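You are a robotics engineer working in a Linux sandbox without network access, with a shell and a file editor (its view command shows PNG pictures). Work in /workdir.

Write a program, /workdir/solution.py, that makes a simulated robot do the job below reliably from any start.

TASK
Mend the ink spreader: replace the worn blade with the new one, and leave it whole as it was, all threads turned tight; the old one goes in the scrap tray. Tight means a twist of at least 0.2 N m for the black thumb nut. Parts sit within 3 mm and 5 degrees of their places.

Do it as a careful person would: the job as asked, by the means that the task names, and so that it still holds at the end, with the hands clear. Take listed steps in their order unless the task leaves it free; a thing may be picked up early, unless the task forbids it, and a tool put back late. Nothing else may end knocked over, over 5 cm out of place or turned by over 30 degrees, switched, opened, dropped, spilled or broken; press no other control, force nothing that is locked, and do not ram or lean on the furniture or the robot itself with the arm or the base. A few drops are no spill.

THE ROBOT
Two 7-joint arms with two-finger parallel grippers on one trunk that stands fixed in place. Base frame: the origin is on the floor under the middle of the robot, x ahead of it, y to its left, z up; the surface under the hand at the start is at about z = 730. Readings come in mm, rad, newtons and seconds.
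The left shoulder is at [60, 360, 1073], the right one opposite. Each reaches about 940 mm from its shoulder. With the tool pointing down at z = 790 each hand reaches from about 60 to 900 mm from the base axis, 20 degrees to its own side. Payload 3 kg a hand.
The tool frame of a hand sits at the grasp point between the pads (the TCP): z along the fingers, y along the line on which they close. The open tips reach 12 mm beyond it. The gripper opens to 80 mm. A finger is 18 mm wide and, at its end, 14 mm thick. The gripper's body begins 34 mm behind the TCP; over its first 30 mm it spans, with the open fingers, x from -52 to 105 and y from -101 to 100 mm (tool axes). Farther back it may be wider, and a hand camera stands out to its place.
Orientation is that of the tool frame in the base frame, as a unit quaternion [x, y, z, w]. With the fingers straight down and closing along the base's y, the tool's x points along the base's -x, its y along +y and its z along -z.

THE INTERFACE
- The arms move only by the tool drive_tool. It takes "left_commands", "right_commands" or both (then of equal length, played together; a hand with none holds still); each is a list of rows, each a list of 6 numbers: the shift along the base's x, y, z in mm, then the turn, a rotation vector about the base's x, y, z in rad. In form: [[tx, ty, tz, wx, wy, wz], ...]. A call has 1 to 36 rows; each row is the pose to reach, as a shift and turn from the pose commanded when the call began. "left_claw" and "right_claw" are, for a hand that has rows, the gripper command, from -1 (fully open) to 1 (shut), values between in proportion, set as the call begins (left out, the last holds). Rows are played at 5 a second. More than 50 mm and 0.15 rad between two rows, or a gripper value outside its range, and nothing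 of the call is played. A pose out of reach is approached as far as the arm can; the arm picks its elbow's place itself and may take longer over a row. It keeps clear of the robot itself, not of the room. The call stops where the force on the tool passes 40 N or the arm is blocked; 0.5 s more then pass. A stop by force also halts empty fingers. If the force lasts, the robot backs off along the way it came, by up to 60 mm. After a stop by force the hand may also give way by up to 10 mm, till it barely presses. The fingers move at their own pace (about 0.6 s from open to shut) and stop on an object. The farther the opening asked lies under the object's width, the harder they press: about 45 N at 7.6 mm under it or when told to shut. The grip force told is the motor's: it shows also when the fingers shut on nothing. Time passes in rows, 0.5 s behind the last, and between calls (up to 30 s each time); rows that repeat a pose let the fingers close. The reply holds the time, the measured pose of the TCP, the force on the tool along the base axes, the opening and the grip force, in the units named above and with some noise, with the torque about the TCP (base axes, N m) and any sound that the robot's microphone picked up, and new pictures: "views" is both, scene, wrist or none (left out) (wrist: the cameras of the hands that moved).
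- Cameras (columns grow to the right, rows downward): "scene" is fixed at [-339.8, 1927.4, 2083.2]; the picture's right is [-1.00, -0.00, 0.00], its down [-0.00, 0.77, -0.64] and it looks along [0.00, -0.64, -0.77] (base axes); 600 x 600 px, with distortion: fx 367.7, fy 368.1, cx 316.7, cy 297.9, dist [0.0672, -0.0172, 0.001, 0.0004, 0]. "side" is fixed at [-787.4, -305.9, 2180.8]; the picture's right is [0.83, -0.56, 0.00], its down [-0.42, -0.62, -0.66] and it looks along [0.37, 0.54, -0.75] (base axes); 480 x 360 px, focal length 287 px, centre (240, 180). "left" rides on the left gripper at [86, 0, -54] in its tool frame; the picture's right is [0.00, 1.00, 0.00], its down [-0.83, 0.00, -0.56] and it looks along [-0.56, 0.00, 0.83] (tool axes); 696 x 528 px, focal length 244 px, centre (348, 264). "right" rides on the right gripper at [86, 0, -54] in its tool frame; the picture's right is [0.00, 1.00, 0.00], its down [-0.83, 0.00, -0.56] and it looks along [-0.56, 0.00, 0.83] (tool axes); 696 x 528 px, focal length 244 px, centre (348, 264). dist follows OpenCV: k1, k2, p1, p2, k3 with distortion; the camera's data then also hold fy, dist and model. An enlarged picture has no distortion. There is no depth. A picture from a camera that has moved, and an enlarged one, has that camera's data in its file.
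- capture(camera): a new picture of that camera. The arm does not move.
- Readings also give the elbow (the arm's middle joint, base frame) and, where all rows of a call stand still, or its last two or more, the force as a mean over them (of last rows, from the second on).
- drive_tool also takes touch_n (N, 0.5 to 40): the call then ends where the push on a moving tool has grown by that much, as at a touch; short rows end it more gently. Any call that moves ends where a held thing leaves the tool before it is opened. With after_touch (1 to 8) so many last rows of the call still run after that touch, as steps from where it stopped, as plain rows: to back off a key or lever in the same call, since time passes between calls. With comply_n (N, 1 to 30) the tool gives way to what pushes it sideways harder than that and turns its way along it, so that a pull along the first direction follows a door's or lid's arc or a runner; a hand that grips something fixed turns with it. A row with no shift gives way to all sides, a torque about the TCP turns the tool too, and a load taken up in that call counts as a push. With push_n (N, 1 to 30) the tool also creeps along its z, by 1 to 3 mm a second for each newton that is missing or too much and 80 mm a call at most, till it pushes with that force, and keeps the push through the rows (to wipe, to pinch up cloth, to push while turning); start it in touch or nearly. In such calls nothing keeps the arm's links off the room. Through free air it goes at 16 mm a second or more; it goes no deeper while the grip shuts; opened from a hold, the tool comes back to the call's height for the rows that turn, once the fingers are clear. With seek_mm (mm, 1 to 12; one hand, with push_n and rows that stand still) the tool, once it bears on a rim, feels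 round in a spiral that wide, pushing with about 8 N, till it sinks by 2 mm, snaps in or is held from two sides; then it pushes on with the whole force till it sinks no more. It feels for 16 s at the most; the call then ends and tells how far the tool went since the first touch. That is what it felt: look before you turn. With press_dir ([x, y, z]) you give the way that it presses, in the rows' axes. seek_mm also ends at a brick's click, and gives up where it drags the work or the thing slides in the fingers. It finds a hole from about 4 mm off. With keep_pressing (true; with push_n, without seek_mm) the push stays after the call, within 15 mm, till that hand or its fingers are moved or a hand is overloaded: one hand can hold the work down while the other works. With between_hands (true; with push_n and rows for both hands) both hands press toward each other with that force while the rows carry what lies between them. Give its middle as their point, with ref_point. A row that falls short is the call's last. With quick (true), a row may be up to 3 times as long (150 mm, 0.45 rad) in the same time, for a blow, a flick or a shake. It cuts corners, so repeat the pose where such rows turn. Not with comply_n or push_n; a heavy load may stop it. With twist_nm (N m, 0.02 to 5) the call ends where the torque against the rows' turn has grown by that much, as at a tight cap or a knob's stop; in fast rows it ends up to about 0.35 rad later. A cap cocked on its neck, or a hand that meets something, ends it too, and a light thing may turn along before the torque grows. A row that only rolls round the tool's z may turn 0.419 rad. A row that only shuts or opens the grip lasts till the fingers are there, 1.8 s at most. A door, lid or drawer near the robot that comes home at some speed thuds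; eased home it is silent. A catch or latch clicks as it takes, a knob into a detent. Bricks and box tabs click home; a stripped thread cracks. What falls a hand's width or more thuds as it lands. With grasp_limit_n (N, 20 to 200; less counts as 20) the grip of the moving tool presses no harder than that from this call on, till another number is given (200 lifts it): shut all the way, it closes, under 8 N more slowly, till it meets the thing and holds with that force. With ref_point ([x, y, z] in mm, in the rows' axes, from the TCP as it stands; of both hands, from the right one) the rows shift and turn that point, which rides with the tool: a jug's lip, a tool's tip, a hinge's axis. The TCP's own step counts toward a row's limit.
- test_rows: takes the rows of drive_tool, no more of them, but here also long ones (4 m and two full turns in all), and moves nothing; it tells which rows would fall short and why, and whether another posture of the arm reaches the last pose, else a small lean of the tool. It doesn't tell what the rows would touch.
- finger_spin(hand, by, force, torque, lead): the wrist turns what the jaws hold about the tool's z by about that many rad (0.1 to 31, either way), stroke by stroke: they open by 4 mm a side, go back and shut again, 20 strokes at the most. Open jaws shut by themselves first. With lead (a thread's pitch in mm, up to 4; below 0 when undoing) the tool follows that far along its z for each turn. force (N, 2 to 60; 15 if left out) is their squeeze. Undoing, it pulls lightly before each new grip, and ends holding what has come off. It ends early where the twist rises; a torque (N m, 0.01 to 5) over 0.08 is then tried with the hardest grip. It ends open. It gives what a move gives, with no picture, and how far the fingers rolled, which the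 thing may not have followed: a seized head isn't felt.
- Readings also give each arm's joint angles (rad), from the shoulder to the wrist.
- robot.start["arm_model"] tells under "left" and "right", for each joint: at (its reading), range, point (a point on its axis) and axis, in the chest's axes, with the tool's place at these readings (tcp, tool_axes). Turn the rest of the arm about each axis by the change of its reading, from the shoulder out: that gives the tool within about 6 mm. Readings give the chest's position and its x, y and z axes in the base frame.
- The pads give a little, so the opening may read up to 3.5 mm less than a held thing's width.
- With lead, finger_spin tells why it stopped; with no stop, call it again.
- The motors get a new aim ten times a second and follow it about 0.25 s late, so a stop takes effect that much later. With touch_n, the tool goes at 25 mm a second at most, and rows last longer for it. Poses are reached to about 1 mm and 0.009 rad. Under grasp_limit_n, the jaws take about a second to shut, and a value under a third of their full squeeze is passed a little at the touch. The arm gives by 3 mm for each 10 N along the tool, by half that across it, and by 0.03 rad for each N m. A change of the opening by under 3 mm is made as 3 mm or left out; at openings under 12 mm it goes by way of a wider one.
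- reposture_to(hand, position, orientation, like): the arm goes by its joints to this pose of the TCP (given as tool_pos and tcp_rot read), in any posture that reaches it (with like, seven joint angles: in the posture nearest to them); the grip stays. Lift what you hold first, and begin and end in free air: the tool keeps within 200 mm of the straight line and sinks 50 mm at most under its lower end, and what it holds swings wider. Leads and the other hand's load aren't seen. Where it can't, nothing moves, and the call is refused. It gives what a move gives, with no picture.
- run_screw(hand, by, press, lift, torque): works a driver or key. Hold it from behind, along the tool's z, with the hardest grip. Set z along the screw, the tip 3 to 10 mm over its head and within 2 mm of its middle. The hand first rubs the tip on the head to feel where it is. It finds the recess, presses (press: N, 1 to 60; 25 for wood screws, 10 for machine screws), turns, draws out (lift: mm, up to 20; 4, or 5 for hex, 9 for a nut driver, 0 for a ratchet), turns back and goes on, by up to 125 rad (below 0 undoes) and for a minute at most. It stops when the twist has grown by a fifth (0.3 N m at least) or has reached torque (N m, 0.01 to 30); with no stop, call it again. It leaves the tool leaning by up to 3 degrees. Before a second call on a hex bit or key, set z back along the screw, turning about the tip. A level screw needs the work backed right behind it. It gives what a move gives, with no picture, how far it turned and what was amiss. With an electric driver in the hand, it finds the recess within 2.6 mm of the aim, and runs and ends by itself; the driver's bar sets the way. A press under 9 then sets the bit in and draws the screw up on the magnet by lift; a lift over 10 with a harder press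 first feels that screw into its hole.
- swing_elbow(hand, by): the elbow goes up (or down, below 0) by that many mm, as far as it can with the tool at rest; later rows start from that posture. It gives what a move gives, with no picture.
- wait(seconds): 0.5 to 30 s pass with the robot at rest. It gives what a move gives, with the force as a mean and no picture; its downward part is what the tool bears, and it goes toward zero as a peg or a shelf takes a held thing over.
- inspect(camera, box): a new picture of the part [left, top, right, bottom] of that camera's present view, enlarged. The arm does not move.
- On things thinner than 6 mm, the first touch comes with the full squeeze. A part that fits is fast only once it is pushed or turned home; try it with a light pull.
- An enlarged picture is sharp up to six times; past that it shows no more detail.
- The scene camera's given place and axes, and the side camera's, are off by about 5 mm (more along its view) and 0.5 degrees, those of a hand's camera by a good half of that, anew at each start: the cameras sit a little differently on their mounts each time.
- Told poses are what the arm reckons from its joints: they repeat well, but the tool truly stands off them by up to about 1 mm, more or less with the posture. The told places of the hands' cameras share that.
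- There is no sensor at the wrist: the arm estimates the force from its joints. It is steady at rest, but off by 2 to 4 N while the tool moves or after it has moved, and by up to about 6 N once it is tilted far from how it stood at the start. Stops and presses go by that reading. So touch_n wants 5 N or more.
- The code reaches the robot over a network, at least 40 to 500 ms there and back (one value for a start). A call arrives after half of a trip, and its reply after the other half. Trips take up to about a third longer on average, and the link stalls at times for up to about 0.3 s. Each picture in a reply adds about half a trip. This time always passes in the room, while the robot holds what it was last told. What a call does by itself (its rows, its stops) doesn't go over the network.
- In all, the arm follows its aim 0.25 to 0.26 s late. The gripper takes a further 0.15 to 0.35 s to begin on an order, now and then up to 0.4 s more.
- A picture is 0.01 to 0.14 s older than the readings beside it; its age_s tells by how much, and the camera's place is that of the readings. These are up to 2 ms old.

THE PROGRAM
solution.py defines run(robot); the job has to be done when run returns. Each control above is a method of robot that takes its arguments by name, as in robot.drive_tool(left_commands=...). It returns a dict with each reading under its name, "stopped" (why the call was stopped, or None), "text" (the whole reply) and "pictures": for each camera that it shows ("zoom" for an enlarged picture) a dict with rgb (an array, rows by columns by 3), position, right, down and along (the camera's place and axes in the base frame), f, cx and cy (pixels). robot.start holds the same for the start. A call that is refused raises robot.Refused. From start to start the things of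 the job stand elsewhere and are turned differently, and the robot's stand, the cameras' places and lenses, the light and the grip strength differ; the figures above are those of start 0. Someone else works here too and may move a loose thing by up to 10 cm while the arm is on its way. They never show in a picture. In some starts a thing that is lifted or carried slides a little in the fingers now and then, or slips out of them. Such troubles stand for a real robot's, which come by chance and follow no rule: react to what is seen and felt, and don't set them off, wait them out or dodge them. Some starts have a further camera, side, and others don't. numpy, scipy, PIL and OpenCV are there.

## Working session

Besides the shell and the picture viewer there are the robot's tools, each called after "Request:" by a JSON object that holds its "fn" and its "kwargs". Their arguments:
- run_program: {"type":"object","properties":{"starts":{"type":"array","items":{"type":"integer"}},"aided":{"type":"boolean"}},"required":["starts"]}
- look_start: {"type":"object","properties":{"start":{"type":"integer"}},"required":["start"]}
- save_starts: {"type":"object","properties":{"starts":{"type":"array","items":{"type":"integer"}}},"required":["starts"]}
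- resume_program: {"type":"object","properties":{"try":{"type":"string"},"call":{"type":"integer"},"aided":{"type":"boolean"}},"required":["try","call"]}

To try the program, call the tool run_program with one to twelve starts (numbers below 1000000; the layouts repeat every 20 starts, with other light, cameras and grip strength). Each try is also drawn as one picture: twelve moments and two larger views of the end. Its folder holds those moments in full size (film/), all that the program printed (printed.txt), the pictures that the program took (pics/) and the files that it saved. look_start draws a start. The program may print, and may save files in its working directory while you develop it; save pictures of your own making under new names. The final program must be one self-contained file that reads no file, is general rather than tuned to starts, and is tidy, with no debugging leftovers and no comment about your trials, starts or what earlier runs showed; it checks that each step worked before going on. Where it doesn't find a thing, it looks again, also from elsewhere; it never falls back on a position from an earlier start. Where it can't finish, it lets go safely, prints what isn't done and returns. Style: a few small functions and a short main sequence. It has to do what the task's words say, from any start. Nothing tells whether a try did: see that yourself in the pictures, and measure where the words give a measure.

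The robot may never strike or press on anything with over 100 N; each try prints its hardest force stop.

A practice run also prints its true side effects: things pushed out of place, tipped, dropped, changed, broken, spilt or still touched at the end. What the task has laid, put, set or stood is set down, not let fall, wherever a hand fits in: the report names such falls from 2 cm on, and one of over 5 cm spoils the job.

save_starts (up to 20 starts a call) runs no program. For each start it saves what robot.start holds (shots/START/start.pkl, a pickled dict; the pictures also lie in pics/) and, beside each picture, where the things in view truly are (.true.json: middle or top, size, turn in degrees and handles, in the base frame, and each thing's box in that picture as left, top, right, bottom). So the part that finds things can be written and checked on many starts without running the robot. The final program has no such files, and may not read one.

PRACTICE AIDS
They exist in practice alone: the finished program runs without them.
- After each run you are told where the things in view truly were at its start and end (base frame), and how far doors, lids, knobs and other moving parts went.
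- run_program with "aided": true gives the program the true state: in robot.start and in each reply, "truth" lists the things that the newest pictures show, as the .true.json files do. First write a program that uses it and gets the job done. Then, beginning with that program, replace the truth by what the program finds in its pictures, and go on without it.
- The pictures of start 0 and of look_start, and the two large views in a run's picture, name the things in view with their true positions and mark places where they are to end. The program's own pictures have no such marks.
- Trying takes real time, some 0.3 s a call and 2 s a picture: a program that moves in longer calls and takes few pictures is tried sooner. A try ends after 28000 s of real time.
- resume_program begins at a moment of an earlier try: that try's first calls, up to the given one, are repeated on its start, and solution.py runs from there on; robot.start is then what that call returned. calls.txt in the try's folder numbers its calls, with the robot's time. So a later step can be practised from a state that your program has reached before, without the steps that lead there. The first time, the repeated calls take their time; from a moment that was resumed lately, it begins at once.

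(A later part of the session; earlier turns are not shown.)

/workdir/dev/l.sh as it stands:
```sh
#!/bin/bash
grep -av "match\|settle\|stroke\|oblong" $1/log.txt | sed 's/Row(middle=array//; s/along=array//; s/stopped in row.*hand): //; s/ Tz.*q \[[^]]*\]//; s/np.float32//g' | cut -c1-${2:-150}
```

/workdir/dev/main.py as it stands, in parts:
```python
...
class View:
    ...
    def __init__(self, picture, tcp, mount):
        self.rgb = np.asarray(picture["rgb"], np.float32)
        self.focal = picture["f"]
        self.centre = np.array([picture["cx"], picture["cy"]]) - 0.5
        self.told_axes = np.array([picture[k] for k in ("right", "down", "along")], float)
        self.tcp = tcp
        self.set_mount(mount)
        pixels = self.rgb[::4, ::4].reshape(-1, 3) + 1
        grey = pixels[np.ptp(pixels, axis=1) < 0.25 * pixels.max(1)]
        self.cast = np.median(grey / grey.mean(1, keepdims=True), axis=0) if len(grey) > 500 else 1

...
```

Request:
{"fn": "run_program", "kwargs": {"starts": [70,71,72,73,74,75,76,77,78,79,80,81]}}

```text
start 70: the program ran to its end; ended at 1355 s after 778 calls; force stops 0; side effects: none; picture: runs/031_start70/film.png
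truly, at the start (base frame, mm): new blade middle [467.0, 20.0, 734.0], turned 86.0 degrees; long clamp bar middle [581.0, -10.0, 768.0], turned -90.0 degrees; black thumb nut middle [581.0, 55.0, 780.0], turned -90.0 degrees; black thumb nut middle [581.0, -10.0, 780.0], turned -90.0 degrees; black thumb nut middle [581.0, -75.0, 780.0], turned -90.0 degrees; worn blade middle [568.0, -10.0, 758.0], turned -90.0 degrees; blade scrap top [629.0, 277.0, 734.0], turned -102.0 degrees; squeegee handle middle [615.0, -10.0, 760.0], turned -90.0 degrees; squeegee leaflet middle [868.0, -101.0, 863.0], turned -98.0 degrees; scrap tray middle [629.0, 277.0, 742.0], turned -102.0 degrees; drop block middle [550.0, 440.0, 742.0], turned -100.0 degrees; letter t block middle [655.0, 445.0, 742.0], turned 80.0 degrees; red lock middle [445.0, 490.0, 740.0], turned -75.0 degrees
truly, at the end (base frame, mm): new blade middle [569.0, -9.0, 758.0], turned -90.0 degrees; long clamp bar middle [581.0, -10.0, 768.0], turned -90.0 degrees; black thumb nut middle [581.0, 56.0, 780.0], turned -92.0 degrees; black thumb nut middle [581.0, -9.0, 780.0], turned -95.0 degrees; black thumb nut middle [581.0, -74.0, 780.0], turned -91.0 degrees; worn blade middle [629.0, 278.0, 738.0], turned -12.0 degrees; blade scrap top [629.0, 277.0, 734.0], turned -102.0 degrees; red lock middle [445.0, 490.0, 740.0], turned -75.0 degrees; drop block middle [550.0, 440.0, 742.0], turned -100.0 degrees; letter r block middle [445.0, 600.0, 742.0], turned -165.0 degrees; red thumb nut middle [480.0, -585.0, 737.0], turned -90.0 degrees; red thumb nut middle [545.0, -585.0, 737.0], turned -90.0 degrees; letter t block middle [655.0, 445.0, 742.0], turned 80.0 degrees; corner guide middle [495.0, -660.0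, 738.0], turned 4.0 degrees; scrap tray middle [629.0, 277.0, 742.0], turned -102.0 degrees; corner guide middle [577.0, -660.0, 738.0], turned -85.0 degrees
retry: unscrew something is in the way of a nut
The blade is replaced and the three nuts are tight.

start 71: the program ran to its end; ended at 1459 s after 780 calls; force stops 0; side effects: none; picture: runs/031_start71/film.png
truly, at the start (base frame, mm): new blade middle [653.0, -199.0, 734.0], turned 116.0 degrees; long clamp bar middle [681.0, 40.0, 768.0], turned -90.0 degrees; black thumb nut middle [681.0, 105.0, 780.0], turned -90.0 degrees; black thumb nut middle [681.0, 40.0, 780.0], turned -90.0 degrees; black thumb nut middle [681.0, -25.0, 780.0], turned -90.0 degrees; worn blade middle [668.0, 40.0, 758.0], turned -90.0 degrees; blade scrap top [704.0, 320.0, 734.0], turned -82.0 degrees; scrap tray middle [704.0, 320.0, 742.0], turned -82.0 degrees; squeegee handle middle [715.0, 40.0, 760.0], turned -90.0 degrees; drop block middle [650.0, 490.0, 742.0], turned -100.0 degrees; red lock middle [545.0, 540.0, 740.0], turned -75.0 degrees
truly, at the end (base frame, mm): new blade middle [668.0, 41.0, 758.0], turned -90.0 degrees; long clamp bar middle [681.0, 41.0, 768.0], turned -90.0 degrees; black thumb nut middle [681.0, 105.0, 780.0], turned -92.0 degrees; black thumb nut middle [681.0, 40.0, 780.0], turned -92.0 degrees; black thumb nut middle [681.0, -25.0, 780.0], turned -89.0 degrees; worn blade middle [704.0, 318.0, 738.0], turned 8.0 degrees; blade scrap top [705.0, 319.0, 734.0], turned -82.0 degrees; red lock middle [545.0, 540.0, 740.0], turned -75.0 degrees; red thumb nut middle [580.0, -535.0, 737.0], turned -90.0 degrees; drop block middle [650.0, 490.0, 742.0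], turned -100.0 degrees; letter r block middle [545.0, 650.0, 742.0], turned -165.0 degrees; red thumb nut middle [645.0, -535.0, 737.0], turned -90.0 degrees; corner guide middle [595.0, -610.0, 738.0], turned 4.0 degrees; scrap tray middle [705.0, 319.0, 742.0], turned -82.0 degrees; corner guide middle [677.0, -610.0, 738.0], turned -85.0 degrees
The blade is replaced and the three nuts are tight.

start 72: the program ran to its end; ended at 1347 s after 814 calls; force stops 0; side effects: none; picture: runs/031_start72/film.png
truly, at the start (base frame, mm): new blade middle [442.0, -76.0, 734.0], turned 93.0 degrees; long clamp bar middle [581.0, 40.0, 768.0], turned -90.0 degrees; black thumb nut middle [581.0, 105.0, 780.0], turned -90.0 degrees; black thumb nut middle [581.0, 40.0, 780.0], turned -90.0 degrees; black thumb nut middle [581.0, -25.0, 780.0], turned -90.0 degrees; worn blade middle [568.0, 40.0, 758.0], turned -90.0 degrees; blade scrap top [531.0, 244.0, 734.0], turned -70.0 degrees; scrap tray middle [531.0, 244.0, 742.0], turned -70.0 degrees; squeegee handle middle [615.0, 40.0, 760.0], turned -90.0 degrees; short clamp bar middle [680.0, -535.0, 735.0], turned 1.0 degrees; red thumb nut middle [545.0, -535.0, 737.0], turned -90.0 degrees; squeegee leaflet middle [853.0, 85.0, 863.0], turned -86.0 degrees; red thumb nut middle [480.0, -535.0, 737.0], turned -90.0 degrees; drop block middle [550.0, 490.0, 742.0], turned -100.0 degrees
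truly, at the end (base frame, mm): new blade middle [569.0, 40.0, 758.0], turned -90.0 degrees; long clamp bar middle [581.0, 40.0, 768.0], turned -89.0 degrees; black thumb nut middle [581.0, 105.0, 780.0], turned -117.0 degrees; black thumb nut middle [581.0, 40.0, 780.0], turned -89.0 degrees; black thumb nut middle [581.0, -25.0, 780.0], turned -89.0 degrees; worn blade middle [528.0, 244.0, 738.0], turned 21.0 degrees; blade scrap top [530.0, 244.0, 734.0], turned -70.0 degrees; red lock middle [445.0, 540.0, 740.0], turned -75.0 degrees; red thumb nut middle [480.0, -535.0, 737.0], turned -90.0 degrees; drop block middle [550.0, 490.0, 742.0], turned -100.0 degrees; red thumb nut middle [545.0, -535.0, 737.0], turned -90.0 degrees; corner guide middle [495.0, -610.0, 738.0], turned 4.0 degrees; scrap tray middle [530.0, 244.0, 742.0], turned -70.0 degrees; letter r block middle [445.0, 650.0, 742.0], turned -165.0 degrees; corner guide middle [577.0, -610.0, 738.0], turned -85.0 degrees; letter t block middle [655.0, 495.0, 742.0], turned 80.0 degrees
retry: screw_on the thumb nut is not where it should be
The blade is replaced and the three nuts are tight.

start 73: the program ran to its end; ended at 1464 s after 847 calls; force stops 0; side effects: none; picture: runs/031_start73/film.png
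truly, at the start (base frame, mm): new blade middle [565.0, -302.0, 734.0], turned 82.0 degrees; long clamp bar middle [581.0, -60.0, 768.0], turned -90.0 degrees; black thumb nut middle [581.0, 5.0, 780.0], turned -90.0 degrees; black thumb nut middle [581.0, -60.0, 780.0], turned -90.0 degrees; black thumb nut middle [581.0, -125.0, 780.0], turned -90.0 degrees; worn blade middle [568.0, -60.0, 758.0], turned -90.0 degrees; blade scrap top [571.0, 204.0, 734.0], turned -98.0 degrees; scrap tray middle [571.0, 204.0, 742.0], turned -98.0 degrees; drop block middle [550.0, 390.0, 742.0], turned -100.0 degrees; squeegee handle middle [615.0, -60.0, 760.0], turned -90.0 degrees; letter t block middle [655.0, 395.0, 742.0], turned 80.0 degrees; squeegee leaflet middle [864.0, -15.0, 863.0], turned -78.0 degrees; red lock middle [445.0, 440.0, 740.0], turned -75.0 degrees
truly, at the end (base frame, mm): new blade middle [568.0, -59.0, 758.0], turned -90.0 degrees; long clamp bar middle [581.0, -60.0, 768.0], turned -91.0 degrees; black thumb nut middle [581.0, 5.0, 780.0], turned -88.0 degrees; black thumb nut middle [581.0, -60.0, 780.0], turned -88.0 degrees; black thumb nut middle [581.0, -125.0, 780.0], turned -86.0 degrees; worn blade middle [571.0, 205.0, 738.0], turned -8.0 degrees; blade scrap top [570.0, 204.0, 734.0], turned -98.0 degrees; red lock middle [445.0, 440.0, 740.0], turned -75.0 degrees; letter r block middle [445.0, 550.0, 742.0], turned -165.0 degrees; drop block middle [550.0, 390.0, 742.0], turned -100.0 degrees; red thumb nut middle [480.0, -635.0, 737.0], turned -90.0 degrees; letter n block middle [440.0, 670.0, 742.0], turned -82.0 degrees; letter t block middle [655.0, 395.0, 742.0], turned 80.0 degrees; red thumb nut middle [545.0, -635.0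, 737.0], turned -90.0 degrees; scrap tray middle [570.0, 204.0, 742.0], turned -98.0 degrees; corner guide middle [495.0, -710.0, 738.0], turned 4.0 degrees
retry: fit_strip the clamp bar is not where it should be
The blade is replaced and the three nuts are tight.

start 74: the program ran to its end; ended at 1778 s after 867 calls; force stops 0; side effects: none; picture: runs/031_start74/film.png
truly, at the start (base frame, mm): new blade middle [604.0, -4.0, 734.0], turned 107.0 degrees; long clamp bar middle [731.0, 90.0, 768.0], turned -90.0 degrees; black thumb nut middle [731.0, 155.0, 780.0], turned -90.0 degrees; black thumb nut middle [731.0, 90.0, 780.0], turned -90.0 degrees; black thumb nut middle [731.0, 25.0, 780.0], turned -90.0 degrees; worn blade middle [718.0, 90.0, 758.0], turned -90.0 degrees; blade scrap top [715.0, 334.0, 734.0], turned -80.0 degrees; scrap tray middle [715.0, 334.0, 742.0], turned -80.0 degrees; squeegee handle middle [765.0, 90.0, 760.0], turned -90.0 degrees; drop block middle [700.0, 540.0, 742.0], turned -100.0 degrees; red lock middle [595.0, 590.0, 740.0], turned -75.0 degrees
truly, at the end (base frame, mm): new blade middle [718.0, 90.0, 758.0], turned -90.0 degrees; long clamp bar middle [731.0, 90.0, 768.0], turned -90.0 degrees; black thumb nut middle [731.0, 155.0, 780.0], turned -91.0 degrees; black thumb nut middle [731.0, 90.0, 780.0], turned -68.0 degrees; black thumb nut middle [731.0, 25.0, 780.0], turned -90.0 degrees; worn blade middle [715.0, 333.0, 738.0], turned 9.0 degrees; blade scrap top [714.0, 333.0, 734.0], turned -81.0 degrees; red thumb nut middle [630.0, -485.0, 737.0], turned -90.0 degrees; red lock middle [595.0, 590.0, 740.0], turned -75.0 degrees; corner guide middle [645.0, -560.0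, 738.0], turned 4.0 degrees; red thumb nut middle [695.0, -485.0, 737.0], turned -90.0 degrees; drop block middle [700.0, 540.0, 742.0], turned -100.0 degrees; scrap tray middle [714.0, 333.0, 742.0], turned -81.0 degrees; letter r block middle [595.0, 700.0, 742.0], turned -165.0 degrees; corner guide middle [727.0, -560.0, 738.0], turned -85.0 degrees
retry: fit_strip the new blade does not go down on the studs
The blade is replaced and the three nuts are tight.

start 75: the program ran to its end; ended at 1610 s after 803 calls; force stops 0; side effects: none; picture: runs/031_start75/film.png
truly, at the start (base frame, mm): new blade middle [670.0, -246.0, 734.0], turned 1.0 degrees; long clamp bar middle [731.0, -10.0, 768.0], turned -90.0 degrees; black thumb nut middle [731.0, 55.0, 780.0], turned -90.0 degrees; black thumb nut middle [731.0, -10.0, 780.0], turned -90.0 degrees; black thumb nut middle [731.0, -75.0, 780.0], turned -90.0 degrees; worn blade middle [718.0, -10.0, 758.0], turned -90.0 degrees; blade scrap top [764.0, 280.0, 734.0], turned -67.0 degrees; squeegee handle middle [765.0, -10.0, 760.0], turned -90.0 degrees; scrap tray middle [764.0, 280.0, 742.0], turned -67.0 degrees; red lock middle [595.0, 490.0, 740.0], turned -75.0 degrees; drop block middle [700.0, 440.0, 742.0], turned -100.0 degrees
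truly, at the end (base frame, mm): new blade middle [718.0, -10.0, 758.0], turned -89.0 degrees; long clamp bar middle [731.0, -11.0, 768.0], turned -90.0 degrees; black thumb nut middle [731.0, 55.0, 780.0], turned -88.0 degrees; black thumb nut middle [731.0, -10.0, 780.0], turned -91.0 degrees; black thumb nut middle [731.0, -75.0, 780.0], turned -89.0 degrees; worn blade middle [763.0, 278.0, 738.0], turned 23.0 degrees; blade scrap top [764.0, 280.0, 734.0], turned -67.0 degrees; red lock middle [595.0, 490.0, 740.0], turned -75.0 degrees; letter r block middle [595.0, 600.0, 742.0], turned -165.0 degrees; red thumb nut middle [630.0, -585.0, 737.0], turned -90.0 degrees; drop block middle [700.0, 440.0, 742.0], turned -100.0 degrees; red thumb nut middle [695.0, -585.0, 737.0], turned -90.0 degrees; corner guide middle [645.0, -660.0, 738.0], turned 4.0 degrees
The blade is replaced and the three nuts are tight.

start 76: the program ran to its end; ended at 1548 s after 824 calls; force stops 0; side effects: none; picture: runs/031_start76/film.png
truly, at the start (base frame, mm): new blade middle [560.0, -215.0, 734.0], turned -161.0 degrees; long clamp bar middle [581.0, 40.0, 768.0], turned -90.0 degrees; black thumb nut middle [581.0, 105.0, 780.0], turned -90.0 degrees; black thumb nut middle [581.0, 40.0, 780.0], turned -90.0 degrees; black thumb nut middle [581.0, -25.0, 780.0], turned -90.0 degrees; worn blade middle [568.0, 40.0, 758.0], turned -90.0 degrees; blade scrap top [535.0, 291.0, 734.0], turned -111.0 degrees; scrap tray middle [535.0, 291.0, 742.0], turned -111.0 degrees; squeegee handle middle [615.0, 40.0, 760.0], turned -90.0 degrees; drop block middle [550.0, 490.0, 742.0], turned -100.0 degrees; red lock middle [445.0, 540.0, 740.0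], turned -75.0 degrees; letter t block middle [655.0, 495.0, 742.0], turned 80.0 degrees
truly, at the end (base frame, mm): new blade middle [567.0, 41.0, 758.0], turned -90.0 degrees; long clamp bar middle [581.0, 40.0, 768.0], turned -90.0 degrees; black thumb nut middle [581.0, 105.0, 780.0], turned -83.0 degrees; black thumb nut middle [581.0, 41.0, 780.0], turned -101.0 degrees; black thumb nut middle [581.0, -24.0, 780.0], turned -88.0 degrees; worn blade middle [535.0, 291.0, 738.0], turned -21.0 degrees; blade scrap top [535.0, 291.0, 734.0], turned -111.0 degrees; red lock middle [445.0, 540.0, 740.0], turned -75.0 degrees; red thumb nut middle [480.0, -535.0, 737.0], turned -90.0 degrees; drop block middle [550.0, 490.0, 742.0], turned -100.0 degrees; red thumb nut middle [545.0, -535.0, 737.0], turned -90.0 degrees; scrap tray middle [535.0, 291.0, 742.0], turned -111.0 degrees; corner guide middle [495.0, -610.0, 738.0], turned 4.0 degrees; letter r block middle [445.0, 650.0, 742.0], turned -165.0 degrees; corner guide middle [577.0, -610.0, 738.0], turned -85.0 degrees; letter t block middle [655.0, 495.0, 742.0], turned 80.0 degrees
retry: screw_on a nut has slid in the fingers
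The blade is replaced and the three nuts are tight.

start 77: the program ran to its end; ended at 1407 s after 878 calls; force stops 0; side effects: none; picture: runs/031_start77/film.png
truly, at the start (base frame, mm): new blade middle [586.0, -224.0, 734.0], turned 174.0 degrees; long clamp bar middle [631.0, -60.0, 768.0], turned -90.0 degrees; black thumb nut middle [631.0, 5.0, 780.0], turned -90.0 degrees; black thumb nut middle [631.0, -60.0, 780.0], turned -90.0 degrees; black thumb nut middle [631.0, -125.0, 780.0], turned -90.0 degrees; worn blade middle [618.0, -60.0, 758.0], turned -90.0 degrees; blade scrap top [565.0, 141.0, 734.0], turned -89.0 degrees; scrap tray middle [565.0, 141.0, 742.0], turned -89.0 degrees; drop block middle [600.0, 390.0, 742.0], turned -100.0 degrees; squeegee handle middle [665.0, -60.0, 760.0], turned -90.0 degrees; letter t block middle [705.0, 395.0, 742.0], turned 80.0 degrees; red lock middle [495.0, 440.0, 740.0], turned -75.0 degrees; red thumb nut middle [530.0, -635.0, 737.0], turned -90.0 degrees; red thumb nut middle [595.0, -635.0, 737.0], turned -90.0 degrees; squeegee leaflet middle [847.0, -132.0, 863.0], turned -87.0 degrees
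truly, at the end (base frame, mm): new blade middle [618.0, -61.0, 758.0], turned -89.0 degrees; long clamp bar middle [631.0, -60.0, 768.0], turned -90.0 degrees; black thumb nut middle [630.0, 5.0, 780.0], turned -89.0 degrees; black thumb nut middle [631.0, -60.0, 780.0], turned -90.0 degrees; black thumb nut middle [632.0, -125.0, 780.0], turned -94.0 degrees; worn blade middle [564.0, 140.0, 738.0], turned 1.0 degrees; blade scrap top [566.0, 140.0, 734.0], turned -89.0 degrees; red lock middle [495.0, 440.0, 740.0], turned -75.0 degrees; letter r block middle [495.0, 550.0, 742.0], turned -165.0 degrees; drop block middle [600.0, 390.0, 742.0], turned -100.0 degrees; red thumb nut middle [530.0, -635.0, 737.0], turned -90.0 degrees; letter n block middle [490.0, 670.0, 742.0], turned -82.0 degrees; red thumb nut middle [595.0, -635.0, 737.0], turned -90.0 degrees; letter t block middle [705.0, 395.0, 742.0], turned 80.0 degrees; corner guide middle [545.0, -710.0, 738.0], turned 4.0 degrees; scrap tray middle [566.0, 140.0, 742.0], turned -89.0 degrees
retry: fit_strip the new blade does not go down on the studs
The blade is replaced and the three nuts are tight.

start 78: the program ran to its end; ended at 1551 s after 807 calls; force stops 0; side effects: none; picture: runs/031_start78/film.png
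truly, at the start (base frame, mm): new blade middle [814.0, -259.0, 734.0], turned -98.0 degrees; long clamp bar middle [731.0, -10.0, 768.0], turned -90.0 degrees; black thumb nut middle [731.0, 55.0, 780.0], turned -90.0 degrees; black thumb nut middle [731.0, -10.0, 780.0], turned -90.0 degrees; black thumb nut middle [731.0, -75.0, 780.0], turned -90.0 degrees; worn blade middle [718.0, -10.0, 758.0], turned -90.0 degrees; blade scrap top [684.0, 240.0, 734.0], turned -108.0 degrees; scrap tray middle [684.0, 240.0, 742.0], turned -108.0 degrees; squeegee handle middle [765.0, -10.0, 760.0], turned -90.0 degrees; drop block middle [700.0, 440.0, 742.0], turned -100.0 degrees; red lock middle [595.0, 490.0, 740.0], turned -75.0 degrees
truly, at the end (base frame, mm): new blade middle [718.0, -10.0, 758.0], turned -90.0 degrees; long clamp bar middle [731.0, -10.0, 768.0], turned -90.0 degrees; black thumb nut middle [731.0, 55.0, 780.0], turned -96.0 degrees; black thumb nut middle [731.0, -10.0, 780.0], turned -95.0 degrees; black thumb nut middle [731.0, -75.0, 780.0], turned -92.0 degrees; worn blade middle [684.0, 239.0, 738.0], turned -17.0 degrees; blade scrap top [684.0, 239.0, 734.0], turned -108.0 degrees; red lock middle [595.0, 490.0, 740.0], turned -75.0 degrees; letter r block middle [595.0, 600.0, 742.0], turned -165.0 degrees; red thumb nut middle [630.0, -585.0, 737.0], turned -90.0 degrees; drop block middle [700.0, 440.0, 742.0], turned -100.0 degrees; red thumb nut middle [695.0, -585.0, 737.0], turned -90.0 degrees; scrap tray middle [684.0, 239.0, 742.0], turned -108.0 degrees; corner guide middle [645.0, -660.0, 738.0], turned 4.0 degrees
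retry: unscrew something is in the way of a nut
The blade is replaced and the three nuts are tight.

start 79: the program ran to its end; ended at 1396 s after 834 calls; force stops 0; side effects: none; picture: runs/031_start79/film.png
truly, at the start (base frame, mm): new blade middle [614.0, -130.0, 734.0], turned 2.0 degrees; long clamp bar middle [681.0, 40.0, 768.0], turned -90.0 degrees; black thumb nut middle [681.0, 105.0, 780.0], turned -90.0 degrees; black thumb nut middle [681.0, 40.0, 780.0], turned -90.0 degrees; black thumb nut middle [681.0, -25.0, 780.0], turned -90.0 degrees; worn blade middle [668.0, 40.0, 758.0], turned -90.0 degrees; blade scrap top [698.0, 279.0, 734.0], turned -65.0 degrees; squeegee handle middle [715.0, 40.0, 760.0], turned -90.0 degrees; scrap tray middle [698.0, 279.0, 742.0], turned -65.0 degrees; squeegee leaflet middle [896.0, -66.0, 863.0], turned -95.0 degrees; drop block middle [650.0, 490.0, 742.0], turned -100.0 degrees; red lock middle [545.0, 540.0, 740.0], turned -75.0 degrees
truly, at the end (base frame, mm): new blade middle [668.0, 40.0, 758.0], turned -90.0 degrees; long clamp bar middle [681.0, 40.0, 768.0], turned -90.0 degrees; black thumb nut middle [681.0, 105.0, 780.0], turned -89.0 degrees; black thumb nut middle [681.0, 40.0, 780.0], turned -90.0 degrees; black thumb nut middle [681.0, -25.0, 780.0], turned -86.0 degrees; worn blade middle [699.0, 279.0, 738.0], turned 25.0 degrees; blade scrap top [697.0, 278.0, 734.0], turned -65.0 degrees; red lock middle [545.0, 540.0, 740.0], turned -75.0 degrees; red thumb nut middle [580.0, -535.0, 737.0], turned -90.0 degrees; drop block middle [650.0, 490.0, 742.0], turned -100.0 degrees; letter r block middle [545.0, 650.0, 742.0], turned -165.0 degrees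; red thumb nut middle [645.0, -535.0, 737.0], turned -90.0 degrees; corner guide middle [595.0, -610.0, 738.0], turned 4.0 degrees; corner guide middle [677.0, -610.0, 738.0], turned -85.0 degrees; scrap tray middle [697.0, 278.0, 742.0], turned -65.0 degrees
retry: screw_on a nut does not meet its stud
The blade is replaced and the three nuts are tight.

start 80: the program ran to its end; ended at 1498 s after 846 calls; force stops 0; side effects: none; picture: runs/031_start80/film.png
truly, at the start (base frame, mm): new blade middle [645.0, -108.0, 734.0], turned 14.0 degrees; long clamp bar middle [731.0, 90.0, 768.0], turned -90.0 degrees; black thumb nut middle [731.0, 155.0, 780.0], turned -90.0 degrees; black thumb nut middle [731.0, 90.0, 780.0], turned -90.0 degrees; black thumb nut middle [731.0, 25.0, 780.0], turned -90.0 degrees; worn blade middle [718.0, 90.0, 758.0], turned -90.0 degrees; blade scrap top [685.0, 309.0, 734.0], turned -86.0 degrees; scrap tray middle [685.0, 309.0, 742.0], turned -86.0 degrees; red lock middle [595.0, 590.0, 740.0], turned -75.0 degrees; drop block middle [700.0, 540.0, 742.0], turned -100.0 degrees; red thumb nut middle [630.0, -485.0, 737.0], turned -90.0 degrees
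truly, at the end (base frame, mm): new blade middle [718.0, 90.0, 758.0], turned -90.0 degrees; long clamp bar middle [731.0, 90.0, 768.0], turned -91.0 degrees; black thumb nut middle [731.0, 155.0, 780.0], turned -92.0 degrees; black thumb nut middle [731.0, 90.0, 780.0], turned -95.0 degrees; black thumb nut middle [730.0, 25.0, 780.0], turned -90.0 degrees; worn blade middle [685.0, 309.0, 738.0], turned 4.0 degrees; blade scrap top [685.0, 309.0, 734.0], turned -86.0 degrees; red thumb nut middle [630.0, -485.0, 737.0], turned -90.0 degrees; red lock middle [595.0, 590.0, 740.0], turned -75.0 degrees; corner guide middle [645.0, -560.0, 738.0], turned 4.0 degrees; red thumb nut middle [695.0, -485.0, 737.0], turned -90.0 degrees; scrap tray middle [685.0, 309.0, 742.0], turned -86.0 degrees; drop block middle [700.0, 540.0, 742.0], turned -100.0 degrees; letter r block middle [595.0, 700.0, 742.0], turned -165.0 degrees; corner guide middle [727.0, -560.0, 738.0], turned -85.0 degrees
retry: fit_strip the new blade is not where it should be
The blade is replaced and the three nuts are tight.

start 81: the program ran to its end; ended at 1260 s after 781 calls; force stops 0; side effects: none; picture: runs/031_start81/film.png
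truly, at the start (base frame, mm): new blade middle [628.0, -243.0, 734.0], turned -79.0 degrees; long clamp bar middle [731.0, -60.0, 768.0], turned -90.0 degrees; black thumb nut middle [731.0, 5.0, 780.0], turned -90.0 degrees; black thumb nut middle [731.0, -60.0, 780.0], turned -90.0 degrees; black thumb nut middle [731.0, -125.0, 780.0], turned -90.0 degrees; worn blade middle [718.0, -60.0, 758.0], turned -90.0 degrees; blade scrap top [698.0, 202.0, 734.0], turned -74.0 degrees; scrap tray middle [698.0, 202.0, 742.0], turned -74.0 degrees; drop block middle [700.0, 390.0, 742.0], turned -100.0 degrees; red lock middle [595.0, 440.0, 740.0], turned -75.0 degrees; letter t block middle [805.0, 395.0, 742.0], turned 80.0 degrees; letter r block middle [595.0, 550.0, 742.0], turned -165.0 degrees; squeegee handle middle [765.0, -60.0, 760.0], turned -90.0 degrees
truly, at the end (base frame, mm): new blade middle [718.0, -60.0, 758.0], turned -90.0 degrees; long clamp bar middle [731.0, -60.0, 768.0], turned -89.0 degrees; black thumb nut middle [731.0, 5.0, 780.0], turned -89.0 degrees; black thumb nut middle [731.0, -60.0, 780.0], turned -90.0 degrees; black thumb nut middle [731.0, -125.0, 780.0], turned -86.0 degrees; worn blade middle [699.0, 203.0, 738.0], turned 17.0 degrees; blade scrap top [698.0, 202.0, 734.0], turned -74.0 degrees; red lock middle [595.0, 440.0, 740.0], turned -75.0 degrees; letter r block middle [595.0, 550.0, 742.0], turned -165.0 degrees; drop block middle [700.0, 390.0, 742.0], turned -100.0 degrees; letter n block middle [590.0, 670.0, 742.0], turned -82.0 degrees; red thumb nut middle [630.0, -635.0, 737.0], turned -90.0 degrees
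The blade is replaced and the three nuts are tight.
```

```bash
cd /workdir; for s in 70 78 74 77 76 79; do echo "## $s"; grep -a -B6 -A3 "^TROUBLE" runs/031_start$s/log.txt | sed 's/Row(middle=array//; s/along=array//; s/stopped in row.*hand): //; s/ Tz.*q \[[^]]*\]//; s/np.float32//g' | cut -c1-140; done; echo; grep -ah "   strip" runs/031*/log.txt | awk '{for(i=1;i<=NF;i++) if($i ~ /^\[np/) print $3, $(i-1)}' | sort -k2 -n | head -5;  grep -ah "   nut [0-9]" runs/031*/log.txt | awk '{print $NF}' | sort -n | head -5 | xargs; grep -ac "perched" runs/031*/log.txt | xargs;  grep -ac "wound" runs/031*/log.txt | xargs
```

```text
## 70
  spin r t 204.1 [580.3 -74.1 798.7] yaw 125.9 w 27.0 17.2 F [-0.2  0.6 -0.8] it has come off its thread and is still held ['fingers rolled:
  parked r t 216.4 [412.1 -99.8 745.4] yaw -0.1 w 26.5 42.8 F [1.  0.  1.3] TOUCH 
===== 4 taking nut 3 off calls 112
    match 62 ring_outline [580.73  55.15 788.3 ] [-0.24  0.83] 0.84 
   measure thumb nut [-0.24  0.83  0.  ] [0. 0. 0.] 0.0
    settle 3 [-0.09 -0.28  0.1 ] [ 0.26  0.   -0.03]
TROUBLE something is in the way of a nut
    match 64 ring_outline [580.73  55.15 788.3 ] [-0.5   0.64] 0.84 
   measure thumb nut [-0.5   0.64  0.  ] [0. 0. 0.] 0.0
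    settle 2 [ 0.07  0.01 -0.2 ] [-0.21  0.15 -0.03]
## 78
   mount 12 [0.13 0.16 0.22 0.22 0.22 0.47] 0.75
calibrated right 730.3 [  0.14 -40.96 -98.11] [ 0.18 -0.06  0.03] ([731.29,  -9.97, 788.5 ]), ([0., 1., 0.]))
===== 3 taking nut 1 off calls 49
    match 61 ring_outline [731.2  -74.97 788.5 ] [-0.17  0.1 ] 0.84 
   measure thumb nut [-0.17  0.1   0.  ] [0. 0. 0.] 0.0
    settle 4 [-0.03 -0.03 -0.1 ] [0.07 0.22 0.17]
TROUBLE something is in the way of a nut
    match 63 ring_outline [731.2  -74.97 788.5 ] [-0.07  0.07] 0.85 
   measure thumb nut [-0.07  0.07  0.  ] [0. 0. 0.] 0.0
    settle 2 [0.27 0.   0.1 ] [ 0.22 -0.07 -0.2 ]
## 74
    match 85 hole_outline [730.18  91.72 802.19] [ 0.4  -0.13] 0.83 
    match 86 hole_outline [729.83 156.72 802.17] [0.43 0.14] 0.71 
   measure new blade [0.35 0.16 0.2 ] [ 0.06  0.   -0.14] 0.02
    settle 7 [-0.35 -0.34  0.3 ] [ 0.39 -0.08  0.32]
  seated l t 765.6 [717.5  90.1 783.7] yaw -89.8 w 49.5 38.2 F [1.9 0.8 1.2] TOUCH 
   seat error [ 0.28 -0.88 15.15]
TROUBLE the new blade does not go down on the studs
  parked l t 778.7 [596.1 -43.9 744.8] yaw -89.8 w 49.5 38.3 F [ 1.  -0.7 -0.3] TOUCH 
   strip 89 new blade ([608.  , -44.03, 740.6 ]), ([-0.01,  1.  ,  0.02])) 1.18 [(0.0), (0.0)]
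   found  
## 77
    match 85 hole_outline [630.39 -59.78 803.01] [-0.63  0.13] 0.89 
    match 86 hole_outline [630.5    5.22 803.12] [-0.4   0.23] 0.93 
   measure new blade [-0.66 -0.02  0.08] [ 0.25 -0.    0.01] 0.01
    settle 7 [0.42 0.1  0.04] [ 0.14 -0.08  0.34]
  seated r t 631.5 [618.7 -83.7 777.2] yaw 89.7 w 49.2 40.3 F [-2.2  0.1 -2.3] TOUCH 
   seat error [ 0.95 -0.15  8.  ]
TROUBLE the new blade does not go down on the studs
  parked r t 642.4 [ 491.9 -231.   747.4] yaw 0.3 w 49.2 39.7 F [-1.6  0.8 -2.3] TOUCH 
   strip 89 new blade ([ 516. , -243.5,  738.1]), ([ 1.  ,  0.02, -0.02])) 1.27 [(0.0), (0.0)]
   found  
## 76
  at grip l t 1287.5 [432.3  40.9 746. ] yaw 0.1 w 41.9 0.1 F [ 0.2 -0.4  0.4]  
    match 133 ring_outline [431.62  40.83 745.4 ] [0.   0.13] 0.83 
   measure thumb nut [0.   0.13 0.  ] [0. 0. 0.] 0.0
  lifted l t 1293.4 [432.3  40.9 775.9] yaw 0.1 w 26.1 41.2 F [-0.5 -1.1 -2.8]  
    match 134 ring_outline [580.95  40.54 809.2 ] [-4.03 -2.67] 0.73 
   measure thumb nut [-4.03 -2.67  0.  ] [-0. -0. -0.] 0.0
TROUBLE a nut has slid in the fingers
  parked l t 1311.2 [432.   40.  750.4] yaw 0.2 w 25.9 41.3 F [-0.1  0.2  0.6] TOUCH 
   nut 137 [432.   41.5 745.4] 0.24
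   found  
## 79
   measure thumb nut [-0.3   0.23  0.  ] [0. 0. 0.] 0.0
  lifted l t 968.7 [531.9 129.3 774.9] yaw -0.1 w 26.7 38.7 F [ 1.4  0.4 -0.7]  
    match 124 ring_outline [681.37 105.11 809.8 ] [ 0.8  -0.03] 0.82 
   measure thumb nut [ 0.8  -0.03  0.  ] [-0. -0. -0.] 0.0
    settle 3 [ 0.04 -0.02  0.99] [-0.07 -0.14 -0.02]
   grasp [-0.58  0.18 -0.39]
TROUBLE a nut does not meet its stud
  parked l t 989.9 [530.5 130.6 744.9] yaw -0.3 w 26.7 39.0 F [ 0.8  1.2 -0.6] TOUCH 
   nut 127 [532.  130.5 743.3] 0.26
   found  

new 0.59
clamp 0.74
new 0.76
new 0.76
clamp 0.77
0.16 0.17 0.2 0.2 0.21
runs/031_start70/log.txt:0 runs/031_start71/log.txt:0 runs/031_start72/log.txt:0 runs/031_start73/log.txt:0 runs/031_start74/log.txt:0 runs/031_start75/log.txt:0 runs/031_start76/log.txt:0 runs/031_start77/log.txt:0 runs/031_start78/log.txt:0 runs/031_start79/log.txt:0 runs/031_start80/log.txt:0 runs/031_start81/log.txt:0
runs/031_start70/log.txt:0 runs/031_start71/log.txt:0 runs/031_start72/log.txt:0 runs/031_start73/log.txt:0 runs/031_start74/log.txt:0 runs/031_start75/log.txt:0 runs/031_start76/log.txt:0 runs/031_start77/log.txt:2 runs/031_start78/log.txt:0 runs/031_start79/log.txt:0 runs/031_start80/log.txt:0 runs/031_start81/log.txt:0
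```

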